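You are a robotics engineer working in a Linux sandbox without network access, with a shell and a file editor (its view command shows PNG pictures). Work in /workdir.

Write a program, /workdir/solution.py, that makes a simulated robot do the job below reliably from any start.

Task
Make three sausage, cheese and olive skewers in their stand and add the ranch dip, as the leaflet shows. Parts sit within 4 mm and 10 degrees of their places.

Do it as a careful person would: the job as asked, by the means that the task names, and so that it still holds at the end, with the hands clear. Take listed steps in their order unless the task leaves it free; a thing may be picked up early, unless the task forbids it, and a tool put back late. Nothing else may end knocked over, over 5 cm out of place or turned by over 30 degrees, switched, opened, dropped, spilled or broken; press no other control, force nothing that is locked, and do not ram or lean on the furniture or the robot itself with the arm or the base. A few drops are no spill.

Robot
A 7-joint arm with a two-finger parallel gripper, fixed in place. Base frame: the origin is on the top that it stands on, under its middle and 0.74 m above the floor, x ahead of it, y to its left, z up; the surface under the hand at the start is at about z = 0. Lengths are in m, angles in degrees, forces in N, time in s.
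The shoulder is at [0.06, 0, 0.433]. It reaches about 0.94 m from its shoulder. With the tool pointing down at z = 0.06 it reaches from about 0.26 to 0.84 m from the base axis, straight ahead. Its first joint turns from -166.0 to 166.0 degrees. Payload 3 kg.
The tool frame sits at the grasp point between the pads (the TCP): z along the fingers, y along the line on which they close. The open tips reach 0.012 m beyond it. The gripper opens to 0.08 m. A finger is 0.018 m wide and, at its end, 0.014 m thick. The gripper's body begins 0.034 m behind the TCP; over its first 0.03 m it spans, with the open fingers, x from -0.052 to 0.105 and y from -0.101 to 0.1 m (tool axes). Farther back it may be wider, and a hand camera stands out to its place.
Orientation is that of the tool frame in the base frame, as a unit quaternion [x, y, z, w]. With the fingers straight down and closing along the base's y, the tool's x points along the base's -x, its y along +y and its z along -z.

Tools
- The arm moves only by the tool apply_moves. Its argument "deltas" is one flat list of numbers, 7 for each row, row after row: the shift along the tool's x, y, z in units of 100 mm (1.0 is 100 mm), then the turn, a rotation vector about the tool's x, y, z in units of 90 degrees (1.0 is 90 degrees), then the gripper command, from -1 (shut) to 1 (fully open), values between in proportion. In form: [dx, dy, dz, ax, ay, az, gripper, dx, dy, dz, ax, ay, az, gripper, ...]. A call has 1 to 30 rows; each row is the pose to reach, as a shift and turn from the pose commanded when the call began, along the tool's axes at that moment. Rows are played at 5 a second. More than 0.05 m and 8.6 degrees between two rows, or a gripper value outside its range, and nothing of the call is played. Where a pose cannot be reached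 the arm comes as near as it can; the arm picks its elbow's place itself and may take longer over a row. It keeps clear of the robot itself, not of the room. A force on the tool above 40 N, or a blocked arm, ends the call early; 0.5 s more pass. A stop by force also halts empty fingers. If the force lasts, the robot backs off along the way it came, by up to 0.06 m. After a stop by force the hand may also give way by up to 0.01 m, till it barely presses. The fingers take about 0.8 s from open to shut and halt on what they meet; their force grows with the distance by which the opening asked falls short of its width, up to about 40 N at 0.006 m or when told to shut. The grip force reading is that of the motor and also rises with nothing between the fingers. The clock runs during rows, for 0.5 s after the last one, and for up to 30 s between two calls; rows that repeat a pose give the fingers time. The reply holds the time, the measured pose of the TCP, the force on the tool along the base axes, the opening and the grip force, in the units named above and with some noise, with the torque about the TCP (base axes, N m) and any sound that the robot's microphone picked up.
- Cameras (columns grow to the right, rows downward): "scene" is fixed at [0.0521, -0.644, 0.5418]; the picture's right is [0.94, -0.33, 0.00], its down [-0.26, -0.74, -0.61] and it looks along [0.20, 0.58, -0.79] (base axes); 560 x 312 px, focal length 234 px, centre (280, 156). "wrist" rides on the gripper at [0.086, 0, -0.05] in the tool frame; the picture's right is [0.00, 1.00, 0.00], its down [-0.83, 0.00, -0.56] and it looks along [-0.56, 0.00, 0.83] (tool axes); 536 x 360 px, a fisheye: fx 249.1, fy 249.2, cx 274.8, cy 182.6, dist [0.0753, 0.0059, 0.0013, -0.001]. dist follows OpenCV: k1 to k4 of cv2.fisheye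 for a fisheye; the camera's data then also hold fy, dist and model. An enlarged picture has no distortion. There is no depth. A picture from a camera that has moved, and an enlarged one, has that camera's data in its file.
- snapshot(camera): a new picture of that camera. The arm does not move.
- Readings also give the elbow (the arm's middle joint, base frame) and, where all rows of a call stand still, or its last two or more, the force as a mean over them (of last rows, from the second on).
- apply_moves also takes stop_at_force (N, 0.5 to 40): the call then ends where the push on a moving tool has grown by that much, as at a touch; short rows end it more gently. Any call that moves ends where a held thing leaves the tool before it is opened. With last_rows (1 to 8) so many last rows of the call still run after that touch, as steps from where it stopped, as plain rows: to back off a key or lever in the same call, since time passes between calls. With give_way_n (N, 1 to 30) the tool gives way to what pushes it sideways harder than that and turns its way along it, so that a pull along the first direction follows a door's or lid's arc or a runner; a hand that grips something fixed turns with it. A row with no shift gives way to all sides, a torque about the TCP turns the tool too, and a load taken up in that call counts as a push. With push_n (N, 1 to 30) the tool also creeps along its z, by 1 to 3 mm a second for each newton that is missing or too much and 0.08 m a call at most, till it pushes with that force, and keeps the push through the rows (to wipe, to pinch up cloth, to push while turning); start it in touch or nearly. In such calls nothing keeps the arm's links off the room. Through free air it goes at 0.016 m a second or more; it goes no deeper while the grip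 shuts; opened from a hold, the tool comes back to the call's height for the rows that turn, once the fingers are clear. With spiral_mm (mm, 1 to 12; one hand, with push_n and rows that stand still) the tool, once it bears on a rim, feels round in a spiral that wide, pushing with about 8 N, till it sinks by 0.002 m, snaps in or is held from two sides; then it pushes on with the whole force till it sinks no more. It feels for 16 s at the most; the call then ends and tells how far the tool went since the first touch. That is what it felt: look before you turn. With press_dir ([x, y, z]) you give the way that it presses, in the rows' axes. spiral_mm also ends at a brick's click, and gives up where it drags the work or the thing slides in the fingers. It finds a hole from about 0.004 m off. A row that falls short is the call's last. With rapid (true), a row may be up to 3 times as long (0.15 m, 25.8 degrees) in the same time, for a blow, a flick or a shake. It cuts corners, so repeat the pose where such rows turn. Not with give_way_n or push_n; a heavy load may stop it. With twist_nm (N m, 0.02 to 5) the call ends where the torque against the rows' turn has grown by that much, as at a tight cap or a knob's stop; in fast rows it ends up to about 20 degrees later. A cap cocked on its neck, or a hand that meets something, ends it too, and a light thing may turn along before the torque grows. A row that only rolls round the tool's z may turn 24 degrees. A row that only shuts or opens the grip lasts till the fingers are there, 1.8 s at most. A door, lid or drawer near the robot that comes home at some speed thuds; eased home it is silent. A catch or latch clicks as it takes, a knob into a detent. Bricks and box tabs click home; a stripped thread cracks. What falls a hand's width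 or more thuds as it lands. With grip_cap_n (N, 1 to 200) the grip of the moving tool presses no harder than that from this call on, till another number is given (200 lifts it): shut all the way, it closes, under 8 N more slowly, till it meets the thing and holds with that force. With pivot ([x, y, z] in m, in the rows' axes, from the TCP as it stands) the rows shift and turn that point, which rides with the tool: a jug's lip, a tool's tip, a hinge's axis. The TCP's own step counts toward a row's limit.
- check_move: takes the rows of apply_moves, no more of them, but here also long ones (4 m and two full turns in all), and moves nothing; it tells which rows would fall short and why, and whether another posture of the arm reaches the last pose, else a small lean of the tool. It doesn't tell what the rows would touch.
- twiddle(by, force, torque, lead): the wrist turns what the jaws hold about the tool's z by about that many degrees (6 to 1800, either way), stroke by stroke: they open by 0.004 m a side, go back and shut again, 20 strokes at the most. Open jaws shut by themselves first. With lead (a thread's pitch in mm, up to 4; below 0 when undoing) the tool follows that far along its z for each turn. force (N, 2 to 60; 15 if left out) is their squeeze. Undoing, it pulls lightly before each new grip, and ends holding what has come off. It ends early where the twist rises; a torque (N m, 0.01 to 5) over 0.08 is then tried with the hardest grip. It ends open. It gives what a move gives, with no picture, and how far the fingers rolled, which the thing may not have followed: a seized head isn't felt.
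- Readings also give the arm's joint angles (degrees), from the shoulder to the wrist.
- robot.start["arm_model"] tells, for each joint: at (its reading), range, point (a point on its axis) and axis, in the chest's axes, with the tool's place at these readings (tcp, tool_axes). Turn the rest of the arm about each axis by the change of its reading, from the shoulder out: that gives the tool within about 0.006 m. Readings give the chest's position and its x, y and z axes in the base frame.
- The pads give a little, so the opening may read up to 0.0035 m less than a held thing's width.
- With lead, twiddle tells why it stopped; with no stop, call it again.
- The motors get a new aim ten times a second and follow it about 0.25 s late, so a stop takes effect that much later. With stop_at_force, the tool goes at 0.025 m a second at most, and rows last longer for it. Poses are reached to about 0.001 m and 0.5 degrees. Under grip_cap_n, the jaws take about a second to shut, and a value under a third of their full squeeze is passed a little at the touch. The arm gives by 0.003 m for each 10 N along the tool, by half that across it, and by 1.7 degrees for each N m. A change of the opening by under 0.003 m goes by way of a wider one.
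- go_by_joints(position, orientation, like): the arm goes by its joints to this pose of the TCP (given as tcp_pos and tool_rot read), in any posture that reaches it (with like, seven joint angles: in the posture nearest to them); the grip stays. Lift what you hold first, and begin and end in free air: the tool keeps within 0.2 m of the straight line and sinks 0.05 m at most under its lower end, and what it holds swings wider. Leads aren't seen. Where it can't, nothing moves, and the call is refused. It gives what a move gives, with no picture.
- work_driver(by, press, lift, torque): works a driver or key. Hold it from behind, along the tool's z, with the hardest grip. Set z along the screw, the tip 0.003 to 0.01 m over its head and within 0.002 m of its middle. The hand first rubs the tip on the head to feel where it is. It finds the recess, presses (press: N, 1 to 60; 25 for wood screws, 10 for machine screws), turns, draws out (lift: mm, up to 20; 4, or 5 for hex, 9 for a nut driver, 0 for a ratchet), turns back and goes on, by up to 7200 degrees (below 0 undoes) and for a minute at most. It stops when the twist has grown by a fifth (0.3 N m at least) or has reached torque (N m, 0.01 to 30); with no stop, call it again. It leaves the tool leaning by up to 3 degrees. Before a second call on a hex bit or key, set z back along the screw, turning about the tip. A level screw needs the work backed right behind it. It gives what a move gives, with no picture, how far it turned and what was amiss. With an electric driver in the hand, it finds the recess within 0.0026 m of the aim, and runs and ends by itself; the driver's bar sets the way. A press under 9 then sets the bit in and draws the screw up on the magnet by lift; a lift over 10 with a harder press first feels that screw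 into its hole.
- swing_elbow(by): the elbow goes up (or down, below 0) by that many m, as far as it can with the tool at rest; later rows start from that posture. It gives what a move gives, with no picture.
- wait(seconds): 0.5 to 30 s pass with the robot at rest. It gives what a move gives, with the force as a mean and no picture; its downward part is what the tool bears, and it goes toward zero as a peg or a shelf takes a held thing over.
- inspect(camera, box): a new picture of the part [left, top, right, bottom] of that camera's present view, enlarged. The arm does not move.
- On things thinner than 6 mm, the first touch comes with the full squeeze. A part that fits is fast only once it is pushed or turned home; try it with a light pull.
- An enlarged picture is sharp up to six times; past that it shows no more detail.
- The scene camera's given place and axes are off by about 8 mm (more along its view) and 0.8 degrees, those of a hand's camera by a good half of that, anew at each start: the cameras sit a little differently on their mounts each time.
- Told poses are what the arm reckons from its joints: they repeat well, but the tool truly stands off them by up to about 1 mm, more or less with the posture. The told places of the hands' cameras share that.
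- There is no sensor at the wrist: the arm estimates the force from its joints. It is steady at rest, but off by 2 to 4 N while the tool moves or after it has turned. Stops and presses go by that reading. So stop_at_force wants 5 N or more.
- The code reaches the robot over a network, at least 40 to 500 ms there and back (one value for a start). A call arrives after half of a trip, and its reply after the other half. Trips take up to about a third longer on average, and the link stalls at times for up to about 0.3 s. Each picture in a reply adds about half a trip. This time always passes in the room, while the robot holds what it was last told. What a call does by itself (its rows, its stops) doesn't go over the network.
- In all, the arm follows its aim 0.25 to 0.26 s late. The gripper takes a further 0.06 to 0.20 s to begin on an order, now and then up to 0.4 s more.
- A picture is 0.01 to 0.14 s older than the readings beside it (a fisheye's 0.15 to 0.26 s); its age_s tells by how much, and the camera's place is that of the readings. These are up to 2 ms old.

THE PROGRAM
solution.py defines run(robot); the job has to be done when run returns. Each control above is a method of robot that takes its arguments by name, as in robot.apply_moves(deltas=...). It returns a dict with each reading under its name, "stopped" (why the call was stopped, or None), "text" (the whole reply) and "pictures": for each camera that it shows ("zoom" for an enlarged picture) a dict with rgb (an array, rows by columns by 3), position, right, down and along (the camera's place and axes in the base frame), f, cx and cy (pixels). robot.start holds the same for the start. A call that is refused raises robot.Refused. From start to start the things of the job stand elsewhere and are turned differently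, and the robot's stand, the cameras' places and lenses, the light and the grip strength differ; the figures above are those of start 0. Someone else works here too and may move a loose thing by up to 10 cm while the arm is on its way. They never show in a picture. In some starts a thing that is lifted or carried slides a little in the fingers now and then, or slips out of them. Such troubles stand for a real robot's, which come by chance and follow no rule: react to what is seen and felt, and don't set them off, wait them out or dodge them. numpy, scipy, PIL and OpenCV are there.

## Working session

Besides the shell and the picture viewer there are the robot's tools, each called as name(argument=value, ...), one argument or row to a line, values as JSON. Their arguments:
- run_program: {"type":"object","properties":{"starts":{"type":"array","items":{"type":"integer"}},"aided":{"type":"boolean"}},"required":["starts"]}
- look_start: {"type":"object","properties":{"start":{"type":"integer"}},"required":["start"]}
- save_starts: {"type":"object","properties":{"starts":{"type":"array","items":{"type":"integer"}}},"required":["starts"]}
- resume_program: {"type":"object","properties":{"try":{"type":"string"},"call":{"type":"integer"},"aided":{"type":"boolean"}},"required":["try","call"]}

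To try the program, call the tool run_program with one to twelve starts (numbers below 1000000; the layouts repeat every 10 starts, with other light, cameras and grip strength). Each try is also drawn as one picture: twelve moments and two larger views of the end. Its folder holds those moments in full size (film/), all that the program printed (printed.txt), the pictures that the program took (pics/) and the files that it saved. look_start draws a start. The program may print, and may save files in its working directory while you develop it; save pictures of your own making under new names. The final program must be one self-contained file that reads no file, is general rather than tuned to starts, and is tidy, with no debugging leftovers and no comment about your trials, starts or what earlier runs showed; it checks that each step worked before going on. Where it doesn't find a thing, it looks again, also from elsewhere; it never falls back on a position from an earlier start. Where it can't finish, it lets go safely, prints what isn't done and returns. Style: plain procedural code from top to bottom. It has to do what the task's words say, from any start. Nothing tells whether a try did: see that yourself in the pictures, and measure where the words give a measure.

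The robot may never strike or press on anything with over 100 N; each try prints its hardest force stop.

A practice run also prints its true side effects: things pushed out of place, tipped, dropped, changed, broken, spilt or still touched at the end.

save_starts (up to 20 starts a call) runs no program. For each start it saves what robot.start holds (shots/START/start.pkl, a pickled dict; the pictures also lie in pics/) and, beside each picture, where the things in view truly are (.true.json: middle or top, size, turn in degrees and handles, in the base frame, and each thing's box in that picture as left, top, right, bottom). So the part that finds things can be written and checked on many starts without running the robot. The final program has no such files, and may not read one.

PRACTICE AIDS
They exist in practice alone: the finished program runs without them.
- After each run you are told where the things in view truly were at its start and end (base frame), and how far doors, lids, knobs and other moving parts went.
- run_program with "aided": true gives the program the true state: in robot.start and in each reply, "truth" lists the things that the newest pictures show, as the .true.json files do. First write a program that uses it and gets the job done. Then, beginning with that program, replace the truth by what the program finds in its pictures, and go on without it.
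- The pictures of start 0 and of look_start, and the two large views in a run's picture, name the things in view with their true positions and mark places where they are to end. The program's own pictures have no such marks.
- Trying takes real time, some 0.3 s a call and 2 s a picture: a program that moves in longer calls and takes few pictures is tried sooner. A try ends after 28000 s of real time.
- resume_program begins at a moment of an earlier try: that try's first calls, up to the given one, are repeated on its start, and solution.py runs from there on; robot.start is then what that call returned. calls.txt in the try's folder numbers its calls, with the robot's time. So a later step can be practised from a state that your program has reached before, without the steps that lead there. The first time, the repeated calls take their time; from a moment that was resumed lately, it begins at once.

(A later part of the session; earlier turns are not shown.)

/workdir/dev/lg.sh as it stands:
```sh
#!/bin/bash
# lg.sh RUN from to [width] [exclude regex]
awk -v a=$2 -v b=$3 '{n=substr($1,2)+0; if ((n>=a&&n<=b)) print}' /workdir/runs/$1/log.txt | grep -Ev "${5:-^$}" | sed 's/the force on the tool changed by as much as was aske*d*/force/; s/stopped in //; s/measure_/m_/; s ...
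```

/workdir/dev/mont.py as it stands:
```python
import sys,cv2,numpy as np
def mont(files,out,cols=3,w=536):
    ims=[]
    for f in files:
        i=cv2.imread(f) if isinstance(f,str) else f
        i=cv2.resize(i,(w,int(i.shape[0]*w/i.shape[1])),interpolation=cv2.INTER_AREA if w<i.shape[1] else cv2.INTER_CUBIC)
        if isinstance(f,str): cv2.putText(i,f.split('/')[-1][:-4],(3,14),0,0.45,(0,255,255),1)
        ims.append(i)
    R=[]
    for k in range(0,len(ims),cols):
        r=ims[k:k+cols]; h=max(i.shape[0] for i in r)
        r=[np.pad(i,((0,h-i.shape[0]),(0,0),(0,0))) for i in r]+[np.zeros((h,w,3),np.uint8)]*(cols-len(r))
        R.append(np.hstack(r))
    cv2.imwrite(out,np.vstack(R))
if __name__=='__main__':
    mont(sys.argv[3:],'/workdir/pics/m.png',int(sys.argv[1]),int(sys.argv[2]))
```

```bash
cd /workdir && dev/lg.sh 023_start47 158 200 190 "settle|OVER|measure_block"; echo ....; dev/lg.sh 023_start47 370 500 190 "settle|OVER|measure_block|thread|measure_held|fit_pick|fit_seated"; echo ...; dev/lg.sh 023_start47 645 693 190 "settle|OVER|measure_block"
```

```text
158 fit#102 m_held sausage hand s=0.72 at [ 0.0007 -0.0012 0.0101] d=0.0 t 0.1 err [-0.6 -1.7 -0.3] tilt 0
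158 TOOK sausage [-60.209, 0.357, 0.059, 75.092, -10.187, 0.058] [-84.3, 34.7, 12.7, 155.6, -17.3, -10.2, -71.7] 0.0294
161 heard: thud
161 INJECTED DROP sausage [ 0.302 -0.23 0.166]
162 PRINT Trouble: the sausage left the fingers.
163 BY JOINTS [ -51. 5. 11. 164. 42. 13. -127.] [-51.4, 5.2, 11.6, 164.1, 41.6, 13.1, -125.7] [ 0.302 -0.23 0.166]
170 fit#110 m_piece sausage s=0.76 at [ 0.298 -0.2532 0.037 ] d=0.0 t 0.0 err [-1. -1.2 -1. ] tilt 0
170 GRASPS sausage [ 0.298 -0.253 0.037] 6 [[210.0, 40.0, 0.004, 0.0], [210.0, 40.0, 0.0, 0.0]]
170 PRINT Trouble: there is no room to grasp the sausage.
171 BY JOINTS [-47. 9. 0. 159. 0. 22. -0.] [-48.0, 9.6, 0.6, 158.7, 0.4, 21.6, -1.0] [ 0.293 -0.252 0.153]
175 fit#118 m_piece sausage s=0.74 at [ 0.4151 -0.1776 0.007 ] d=0.0 t 0.0 err [ 0.1 -1.6 -1. ] tilt 0
175 GRASPS sausage [ 0.415 -0.178 0.007] 30 [[330.0, 10.0, 0.0, 0.0], [345.0, 0.0, 0.0, 0.0]]
178 fit#119 m_again sausage s=0.68 at [ 0.4152 -0.1775 0.0068] d=0.3 t 0.0 err [ 0.2 -1.5 -1.2] tilt 0
178 fit#120 m_again sausage s=0.72 at [ 0.4153 -0.1775 0.0068] d=0.1 t 0.0 err [ 0.3 -1.5 -1.2] tilt 0
183 fit#123 m_held sausage hand s=0.68 at [-0.0001 -0.0012 0.0092] d=0.0 t 0.1 err [-0. -1.1 -1.3] tilt 0
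183 TOOK sausage [-26.628, 0.405, 0.059, -3.407, 9.774, 0.111] [-33.4, 33.0, 4.5, 142.4, -9.0, 14.6, 9.5] 0.0288
192 fit#126 fit_pick tip s=0.47 at [ 0.3252 -0.1861 0.0605] d=0.1 t 0.2 err [-0.8 -1.1 -0.5] tilt 0
194 fit#129 m_held sausage hand s=0.71 at [-0.0001 -0.0012 0.0092] d=0.0 t 0.2 err [ 0.3 -1.7 -1. ] tilt 0
199 LET GO sausage [ 0.324 -0.1863 0.073 ] tcp z 0.0815
....
371 TOOK cheese [-76.714, 0.506, 0.055, 135.479, -25.883, 0.021] [-130.3, 62.3, 46.4, 113.1, -38.8, 49.7, -119.2] 0.0266
373 stop: row 23: the held thing left the tool; the commanded pose is [0.1154, -0.4992, 0.063] F [-1.0, 4.9, -3.3] gap 0.0121
373 PRINT Trouble: the cheese left the fingers.
381 fit#246 m_piece cheese s=0.60 at [ 0.1961 -0.5542 0.0081] d=0.0 t 0.0 err [-0.9 -1.2 -1.9] tilt 90
381 fit#247 has_hole hole s=0.06 at [ 0.1961 -0.554 0.0181] d=0.2 t 0.0 
384 fit#248 lying_cheese cheese s=0.56 at [ 0.196 -0.5541 0.0086] d=0.5 t 0.0 err [-1. -1.1 -1.4] tilt 90
384 fit#249 has_hole hole s=0.59 at [ 0.1893 -0.5475 0.009 ] d=0.7 t 90.0 
384 GRASPS cheese [ 0.196 -0.554 0.009] 21 [[315.171, -26.0, 0.0, 0.0], [315.171, -22.0, 0.0, 0.0]]
387 fit#250 m_again cheese s=0.55 at [ 0.196 -0.5542 0.0084] d=0.3 t 90.0 err [-1. -1.2 -1.6] tilt 90
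387 fit#251 m_again cheese s=0.58 at [ 0.1968 -0.5551 0.0084] d=1.2 t 90.0 err [-0.2 -2.1 -1.6] tilt 90
392 TOOK cheese [-77.341, 0.553, 0.055, 32.347, -25.975, 0.124] [-103.8, 50.3, 16.0, 127.2, -29.8, -15.3, -20.3] 0.0198
397 LET GO cheese [ 0.1914 -0.4821 0.0102] tcp z 0.0199
398 SET DOWN [-73.46, 0.517, 0.084, 28.868, 45.166, -0.227]
402 fit#259 m_piece cheese s=0.69 at [ 0.1972 -0.4878 0.008 ] d=0.0 t 0.0 err [-0.8 -0.8 -2. ] tilt 0
402 fit#260 has_hole hole s=0.68 at [ 0.1972 -0.4879 0.0176] d=0.3 t 0.0 
402 GRASPS cheese [ 0.197 -0.488 0.008] 40 [[315.452, 10.0, 0.0, 0.0], [315.452, 0.0, 0.0, 0.0]]
405 fit#261 m_again cheese s=0.56 at [ 0.1973 -0.488 0.0078] d=0.2 t 0.0 err [-0.7 -1. -2.2] tilt 0
405 fit#262 m_again cheese s=0.56 at [ 0.1975 -0.4882 0.0078] d=0.3 t 0.0 err [-0.5 -1.2 -2.2] tilt 0
410 TOOK cheese [-73.892, 0.514, 0.058, 29.313, 10.138, -0.065] [-82.0, 41.1, 7.2, 121.7, -22.0, 27.9, -11.2] 0.0198
427 LET GO cheese [ 0.3245 -0.1856 0.0758] tcp z 0.0828
430 BY JOINTS [-32. 5. -2. 160. -10. 25. -25.] [-33.0, 5.1, -1.4, 159.7, -10.1, 25.0, -25.4] [ 0.341 -0.195 0.173]
434 fit#277 m_piece cheese s=0.59 at [ 0.2299 -0.1802 0.0082] d=0.1 t 0.0 err [-0.1 -1.2 -1.8] tilt 0
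434 fit#278 has_hole hole s=0.67 at [ 0.2299 -0.1802 0.0179] d=0.3 t 0.0 
434 GRASPS cheese [ 0.23 -0.18 0.008] 4 [[297.706, 10.0, 0.0, 0.0], [297.706, 10.0, 0.004, 0.0]]
437 fit#279 m_again cheese s=0.57 at [ 0.2298 -0.1801 0.0087] d=0.4 t 0.0 err [-0.2 -1.1 -1.3] tilt 0
437 fit#280 m_again cheese s=0.58 at [ 0.2298 -0.1801 0.0087] d=0.0 t 0.0 err [-0.2 -1.1 -1.3] tilt 0
442 TOOK cheese [-47.223, 0.255, 0.059, -15.014, 9.876, -0.066] [-54.2, 29.3, 10.5, 165.5, 23.7, -5.4, -5.8] 0.0197
458 LET GO cheese [ 0.325 -0.2407 0.0738] tcp z 0.0821
464 fit#295 m_piece cheese s=0.66 at [ 0.4216 -0.3084 0.0083] d=0.0 t 0.0 err [-0.4 -1.4 -1.7] tilt 0
464 fit#296 has_hole hole s=0.71 at [ 0.4215 -0.3084 0.0181] d=0.3 t 0.0 
464 GRASPS cheese [ 0.422 -0.308 0.008] 21 [[333.622, 10.0, 0.0, 0.0], [333.622, 10.0, 0.004, 0.0]]
467 fit#297 m_again cheese s=0.60 at [ 0.4215 -0.3084 0.0083] d=0.1 t 0.0 err [-0.5 -1.4 -1.7] tilt 0
467 fit#298 m_again cheese s=0.57 at [ 0.4215 -0.3084 0.0083] d=0.0 t 0.0 err [-0.5 -1.4 -1.7] tilt 0
472 TOOK cheese [-40.256, 0.482, 0.059, 14.043, 9.969, -0.201] [-28.4, 38.6, -9.4, 128.2, 10.0, 23.7, -19.4] 0.0198
488 LET GO cheese [ 0.3245 -0.2956 0.0744] tcp z 0.0819
491 BY JOINTS [-53. 11. 4. 150. 14. 28. 27.] [-51.5, 11.4, 2.2, 149.7, 14.9, 28.3, 26.4] [ 0.326 -0.298 0.172]
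495 fit#316 m_piece olive s=0.61 at [ 0.1359 -0.1996 0.0099] d=0.1 t 0.0 err [-0.1 -1.6 -2.1] tilt 0
495 GRASPS olive [ 0.136 -0.2 0.01 ] 34 [[330.0, 20.0, 0.0, 0.0], [330.0, 20.0, 0.004, 0.0]]
498 fit#317 m_again olive s=0.59 at [ 0.1359 -0.1996 0.0116] d=1.7 t 0.0 err [-0.1 -1.6 -0.4] tilt 0
498 fit#318 m_again olive s=0.63 at [ 0.1359 -0.1996 0.0116] d=0.0 t 0.0 err [-0.1 -1.6 -0.4] tilt 0
...
646 LET GO olive [ 0.3244 -0.2964 0.0782] tcp z 0.0835
648 fit#407 fit_seated olive s=0.59 at [ 0.3256 -0.2968 0.0773] d=1.5 t 0.1 err [-0.4 -0.8 -0.7] tilt 0
652 fit#409 m_piece pot s=0.63 at [ 0.1798 -0.414 0.0199] d=0.0 t 0.0 err [-0.2 -1. -0.1] tilt 0
652 GRASPS pot [ 0.18 -0.414 0.02 ] 40 [[285.0, 10.0, 0.0, 0.0], [300.0, 10.0, 0.0, 0.0]]
655 fit#410 m_again pot s=0.57 at [ 0.1799 -0.414 0.0197] d=0.2 t 0.0 err [-0.1 -1. -0.3] tilt 0
655 fit#411 m_again pot s=0.59 at [ 0.18 -0.4138 0.0197] d=0.2 t 0.0 err [ 0. -0.8 -0.3] tilt 0
659 stop: row 7: the held thing left the tool; the commanded pose is [0.1821, -0.4217, 0.082] F [2.0, 0.2, -0.8] gap 0.0256
659 PRINT Trouble: the pot left the fingers.
664 fit#413 m_piece pot s=0.62 at [ 0.1741 -0.4185 0.0195] d=0.0 t 0.0 err [-0.9 -0.5 -0.5] tilt 0
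664 GRASPS pot [ 0.174 -0.418 0.019] 40 [[285.0, 10.0, 0.0, 0.0], [300.0, 10.0, 0.0, 0.0]]
667 fit#414 m_again pot s=0.61 at [ 0.1741 -0.4184 0.0197] d=0.2 t 0.0 err [-0.9 -0.4 -0.3] tilt 0
667 fit#415 m_again pot s=0.61 at [ 0.1741 -0.4185 0.0197] d=0.1 t 0.0 err [-0.9 -0.5 -0.3] tilt 0
672 fit#418 m_held pot hand s=0.53 at [-0.0021 -0.0013 0.0204] d=0.0 t 0.4 err [-0.9 -0.6 -0.6] tilt 0
672 TOOK pot [-74.798, 0.441, 0.082, -0.117, 10.14, 0.034] [-71.1, 31.2, -2.8, 137.4, 4.5, 21.6, -3.1] 0.0482
676 fit#420 m_opening recess s=0.79 at [ 0.3243 -0.3535 0.03 ] d=0.9 t 0.0 
677 fit#423 m_held pot hand s=0.58 at [-0.0023 -0.0012 0.0206] d=0.0 t 0.5 err [-0.4 -1.8 -0.6] tilt 0
683 LET GO pot [ 0.3244 -0.3533 0.0272] tcp z 0.0478
685 fit#424 fit_seated pot s=0.59 at [ 0.3244 -0.3532 0.028 ] d=0.3 t 0.2 err [-0.6 -1.2 -0. ] tilt 0
689 fit#426 fit_seated olive s=0.64 at [ 0.3232 -0.1846 0.0774] d=2.2 t 0.3 err [-0.8 -1.6 -0.6] tilt 0
690 fit#427 fit_seated olive s=0.62 at [ 0.3253 -0.24 0.0773] d=1.7 t 0.2 err [-0.7 -1. -0.7] tilt 0
691 fit#428 fit_seated olive s=0.64 at [ 0.3253 -0.2963 0.0779] d=1.0 t 0.2 err [-0.7 -0.3 -0.1] tilt 0
692 fit#429 fit_seated pot s=0.56 at [ 0.3242 -0.3526 0.0286] d=1.8 t 0.5 err [-0.8 -0.6 0.6] tilt 0
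693 PRINT The three skewers and the dip are in the stand.
693 cpu 353 joints [-51.8, -9.4, 5.7, 159.0, -2.8, 40.2, -13.5]
```

```bash
cd /workdir && dev/lg.sh 023_start40 50 200 170 "settle|OVER|measure_block|fit_pick|m_again|measure_again|fit_seated" | head -70; echo ....;  dev/lg.sh 023_start47 328 372 170 "settle|OVER|measure_block|fit_pick|fit_seated"; grep -h "GRASPS sausage" runs/023_start47/log.txt | cut -c1-150
```

```text
58 HELD [0.0128 0.001 0.0859] fit#24 s=0.56 t 1.3 err [-0.1 0.6 -0.6] tilt 1
58 TOOK pick [-71.957, 0.347, 0.136, 139.852, -9.998, 0.051] [-44.9, 15.0, -22.0, 156.6, 38.3, 20.8, -171.7] 0.0028
60 stop: row 14: the held thing left the tool; the commanded pose is [0.4203, -0.3838, 0.1416] F [-1.6, -2.3, 0.4] gap 0.0
60 PRINT Trouble: the pick left the fingers.
61 BY JOINTS [-55. 27. 8. 134. 13. 14. -63.] [-54.7, 27.5, 7.6, 133.7, 11.7, 13.8, -61.9] [ 0.42 -0.384 0.142]
78 fit#28 spot_fallen pick s=0.64 at [ 0.4167 -0.3785 0.0309] d=3.9 t 90.4 err [-1.3 0.5 -1.1] tilt 90
78 fit#29 spot_fallen pick s=0.47 at [ 0.4074 -0.3806 0.0229] d=5.9 t 100.6 err [-10.6 -1.6 -9.1] tilt 90
78 fit#30 spot_fallen pick s=0.36 at [ 0.4258 -0.3772 0.0044] d=1.4 t 86.0 err [ 7.8 1.8 -27.6] tilt 90
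78 fit#31 spot_fallen pick s=0.42 at [ 0.409 -0.3807 0.0423] d=4.8 t 107.7 err [-9. -1.7 10.3] tilt 90
78 SPOT FALLEN [[0.417, -0.378, 0.031], [0.407, -0.381, 0.023], [0.409, -0.381, 0.042]]
87 FALLEN (array([ 0.418 , -0.3787, 0.0318]), 90) fit#36 s=0.45 t 89.6 err [ 0. 0.3 -1.6] tilt 90 | fit#46 s=0.25 t 89.7 err [-0.3 0.1 -2. ] true yaw -79.0 tilt 90
87 FALLEN GRASPS [ 0.418 -0.379 0.032] axis [0.98 0.2 0. ] 40 [[11.254, 0.0, -0.045], [11.254, 0.0, -0.06]]
93 stop: row 11: force [0.4033, -0.3819, 0.0425] F [-0.5, -0.2, 0.1] gap 0.013
94 stop: row 6: force [0.4036, -0.3821, 0.0425] F [-0.4, 0.0, 1.0] gap 0.013
98 HELD [0.0376 0.001 0.0117] fit#61 s=0.61 t 89.8 err [ 0.2 0.8 -0.6] tilt 90
98 TOOK pick [-48.021, 0.514, 0.087, 59.499, 0.0, 0.0] [-49.4, 34.9, 1.0, 130.4, -2.4, 14.7, -57.8] 0.0022
103 LET GO pick [ 0.3786 -0.3365 0.0265] tcp z 0.0295
104 SET DOWN [-44.201, 0.441, 0.097, -43.146, -28.071, -0.079]
105 BY JOINTS [ 15. 51. -53. 148. -37. -22. 103.] [14.5, 49.7, -51.8, 149.0, -32.9, -20.8, 99.1] [ 0.377 -0.308 0.097]
117 fit#62 spot_fallen pick s=0.57 at [ 0.3776 -0.3345 0.0246] d=1.6 t 60.8 err [-0.4 1.5 -1.4] tilt 61
117 SPOT FALLEN [[0.378, -0.335, 0.025]]
125 FALLEN (array([ 0.3781, -0.3347, 0.0269]), 61) fit#66 s=0.48 t 61.4 err [ 0.1 1.3 -0.8] tilt 61 | fit#78 s=0.29 t 118.8 err [ 0.1 1.6 -1.7] true yaw 164.0 tilt 61
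125 FALLEN GRASPS [ 0.378 -0.335 0.027] axis [ 0.04 -0.88 0.48] 40 [[-87.243, 35.0, 0.002], [-87.243, 25.0, 0.002]]
135 HELD [0.0372 0.0012 0.0801] fit#92 s=0.53 t 60.8 err [ 0.3 0.9 -0.4] tilt 62
135 TOOK pick [-48.777, 0.484, 0.089, -38.298, 34.815, 0.153] [-44.3, 41.6, -10.1, 112.9, 29.2, 60.3, 10.9] 0.0028
139 fit#94 m_opening socket s=0.80 at [ 0.4206 -0.3835 0.03 ] d=0.2 t 0.0 
141 HELD [0.0373 0.0012 0.0801] fit#106 s=0.50 t 0.2 err [-0.4 0.1 -0.5] tilt 1
144 stop: row 22: force [0.4195, -0.3839, 0.0959] F [-1.5, -0.8, -0.4] gap 0.0028
145 stop: row 5: force [0.4195, -0.3843, 0.0959] F [0.8, 1.2, 1.0] gap 0.0028
146 LET GO pick [ 0.4211 -0.3835 0.06 ] tcp z 0.0958
149 BY JOINTS [ -82. 30. 35. 135. 51. 5. -105.] [-82.3, 30.4, 36.1, 135.6, 49.6, 4.9, -103.9] [ 0.419 -0.384 0.156]
153 GRASPS pick [ 0.161 -0.288 0.057] 40 [[277.972, 10.0, 0.0, 0.0], [427.972, -10.0, 0.0, 0.0]]
162 HELD [-0.0148 0.001 0.0844] fit#121 s=0.62 t 0.2 err [-0.2 0.9 0.1] tilt 0
162 TOOK pick [-70.38, 0.306, 0.136, -11.804, 10.003, -0.048] [-39.3, 11.9, -24.7, 163.4, 27.6, 17.2, -9.0] 0.0028
164 PRINT Trouble: the pick left the fingers.
165 BY JOINTS [-49. 26. -2. 131. -6. 32. -18.] [-32.6, 27.3, -16.9, 131.1, 7.5, 32.0, -27.4] [ 0.365 -0.387 0.141]
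165 stop: the held thing left the tool; the commanded pose is now the measured o [0.3652, -0.3863, 0.1409] F [0.4, 1.9, -1.7] gap 0.0
178 GRASPS pick [ 0.155 -0.248 0.057] 40 [[292.997, 10.0, 0.0, 0.0], [277.997, 10.0, 0.0, 0.0]]
187 HELD [-0.0154 0.001 0.0843] fit#140 s=0.67 t 0.4 err [ 0.8 1.6 -0.4] tilt 0
187 TOOK pick [-68.822, 0.266, 0.136, 1.669, 10.024, -0.044] [-43.1, 7.8, -20.5, 170.7, 15.3, 12.4, -11.8] 0.0028
191 fit#142 m_opening socket s=0.79 at [ 0.3109 -0.3886 0.03 ] d=0.1 t 0.0 
193 HELD [-0.0157 0.001 0.0845] fit#149 s=0.63 t 0.2 err [-0.3 0.5 -0.1] tilt 0
196 stop: row 21: force [0.3109, -0.3901, 0.0938] F [-0.8, -0.5, 1.8] gap 0.0028
197 stop: row 5: force [0.3111, -0.3896, 0.0938] F [-0.5, 0.3, 0.1] gap 0.0028
198 LET GO pick [ 0.3111 -0.3886 0.0603] tcp z 0.0938
....
330 heard: thud
330 INJECTED DROP cheese [ 0.35 -0.219 0.166]
331 PRINT Trouble: the cheese left the fingers.
332 BY JOINTS [-33. 9. -3. 156. -13. 25. -18.] [-32.3, 8.6, -4.2, 156.2, -12.3, 24.3, -18.1] [ 0.35 -0.219 0.166]
339 fit#220 m_piece cheese s=0.48 at [ 0.3819 -0.3189 0.0085] d=0.0 t 0.0 err [-0.1 -0.9 -1.5] tilt 90
339 fit#221 has_hole hole s=0.02 at [ 0.382 -0.319 0.0186] d=0.3 t 0.0 
342 fit#222 lying_cheese cheese s=0.36 at [ 0.3822 -0.3188 0.0084] d=0.4 t 0.0 err [ 0.2 -0.8 -1.6] tilt 90
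342 fit#223 has_hole hole s=0.03 at [ 0.3731 -0.3142 0.0082] d=0.3 t 90.0 
342 GRASPS cheese [ 0.382 -0.319 0.008] 12 [[3.153, 0.0, 0.004, 0.0], [3.153, 15.0, 0.0, 0.0]]
345 fit#224 m_again cheese s=0.38 at [ 0.3817 -0.3187 0.009 ] d=0.8 t 90.0 err [-0.3 -0.7 -1. ] tilt 90
345 fit#225 m_again cheese s=0.28 at [ 0.3818 -0.3188 0.009 ] d=0.1 t 90.0 err [-0.2 -0.8 -1. ] tilt 90
350 fit#228 m_held cheese hand s=0.43 at [-0.0049 -0.0012 0.0097] d=0.1 t 89.3 err [ 0.5 -1.3 -1.7] tilt 90
350 TOOK cheese [-44.973, 0.451, 0.06, 48.066, 0.105, 0.347] [-48.3, 35.3, 1.6, 139.9, -8.4, 5.1, -41.7] 0.0265
355 LET GO cheese [ 0.1918 -0.4828 0.0162] tcp z 0.0266
356 SET DOWN [-74.625, 0.518, 0.09, -0.093, 45.009, 0.265]
360 fit#233 m_piece cheese s=0.54 at [ 0.1881 -0.4726 0.0086] d=0.0 t 0.0 err [-0.9 -0.6 -1.4] tilt 90
360 fit#234 has_hole hole s=0.03 at [ 0.1879 -0.4728 0.0187] d=0.3 t 0.0 
363 fit#235 lying_cheese cheese s=0.36 at [ 0.1884 -0.4721 0.0086] d=0.6 t 0.0 err [-0.6 -0.1 -1.4] tilt 90
363 fit#236 has_hole hole s=0.14 at [ 0.1883 -0.4617 0.0083] d=0.6 t 90.0 
363 GRASPS cheese [ 0.188 -0.472 0.009] 40 [[418.662, -26.0, 0.0, 0.0], [403.662, -26.0, 0.0, 0.0]]
366 fit#237 m_again cheese s=0.48 at [ 0.1881 -0.4727 0.0084] d=0.7 t 90.0 err [-0.9 -0.7 -1.6] tilt 90
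366 fit#238 m_again cheese s=0.39 at [ 0.188 -0.4728 0.0084] d=0.0 t 90.0 err [-1. -0.8 -1.6] tilt 90
371 fit#241 m_held cheese hand s=0.50 at [-0.0029 -0.0011 0.0081] d=0.0 t 89.8 err [-0.2 -1.4 -0.7] tilt 90
371 TOOK cheese [-76.714, 0.506, 0.055, 135.479, -25.883, 0.021] [-130.3, 62.3, 46.4, 113.1, -38.8, 49.7, -119.2] 0.0266
[150 313s] GRASPS sausage [ 0.245 -0.307  0.007] 40 [[15.0, -10.0, 0.0, 0.0], [0.0, -10.0, 0.0, 0.0]]
[170 357s] GRASPS sausage [ 0.298 -0.253  0.037] 6 [[210.0, 40.0, 0.004, 0.0], [210.0, 40.0, 0.0, 0.0]]
[175 377s] GRASPS sausage [ 0.415 -0.178  0.007] 30 [[330.0, 10.0, 0.0, 0.0], [345.0, 0.0, 0.0, 0.0]]
[208 436s] GRASPS sausage [ 0.082 -0.239  0.007] 40 [[225.0, 10.0, 0.0, 0.0], [60.0, -10.0, 0.0, 0.0]]
[227 470s] GRASPS sausage [ 0.088 -0.306  0.007] 40 [[0.0, 0.0, 0.0, 0.0], [345.0, 0.0, 0.0, 0.0]]
[258 525s] GRASPS sausage [ 0.297 -0.254  0.037] 4 [[210.0, 40.0, 0.004, 0.0], [210.0, 40.0, 0.0, 0.0]]
[275 568s] GRASPS sausage [ 0.295 -0.277  0.037] 12 [[210.0, 30.0, 0.0, 0.0], [15.0, -20.0, 0.004, 0.0]]
```

```bash
cd /workdir && python3 dev/ov.py 023_start47 4 400 220 222 224 228 233 235 237 241 && grep -n "fit#22[02] \|fit#23[35] \|fit#241 \|fit#228" runs/023_start47/log.txt | cut -c1-200
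```

```text
151:[339 682s] fit#220 measure_piece cheese s=0.48 at [ 0.3819 -0.3189  0.0085] d=0.0 yaw 63 tilt 0.0 err [-0.1 -0.9 -1.5] true yaw 63.0 tilt 90
153:[342 685s] fit#222 lying_cheese cheese s=0.36 at [ 0.3822 -0.3188  0.0084] d=0.4 yaw 63 tilt 0.0 err [ 0.2 -0.8 -1.6] true yaw 63.0 tilt 90
158:[350 699s] fit#228 measure_held cheese hand s=0.43 at [-0.0049 -0.0012  0.0097] d=0.1 yaw -54 tilt 89.3 err [ 0.5 -1.3 -1.7] true yaw 65.0 tilt 90
162:[360 721s] fit#233 measure_piece cheese s=0.54 at [ 0.1881 -0.4726  0.0086] d=0.0 yaw -1 tilt 0.0 err [-0.9 -0.6 -1.4] true yaw -2.0 tilt 90
164:[363 725s] fit#235 lying_cheese cheese s=0.36 at [ 0.1884 -0.4721  0.0086] d=0.6 yaw -1 tilt 0.0 err [-0.6 -0.1 -1.4] true yaw -2.0 tilt 90
169:[371 744s] fit#241 measure_held cheese hand s=0.50 at [-0.0029 -0.0011  0.0081] d=0.0 yaw -148 tilt 89.8 err [-0.2 -1.4 -0.7] true yaw -2.0 tilt 90
```

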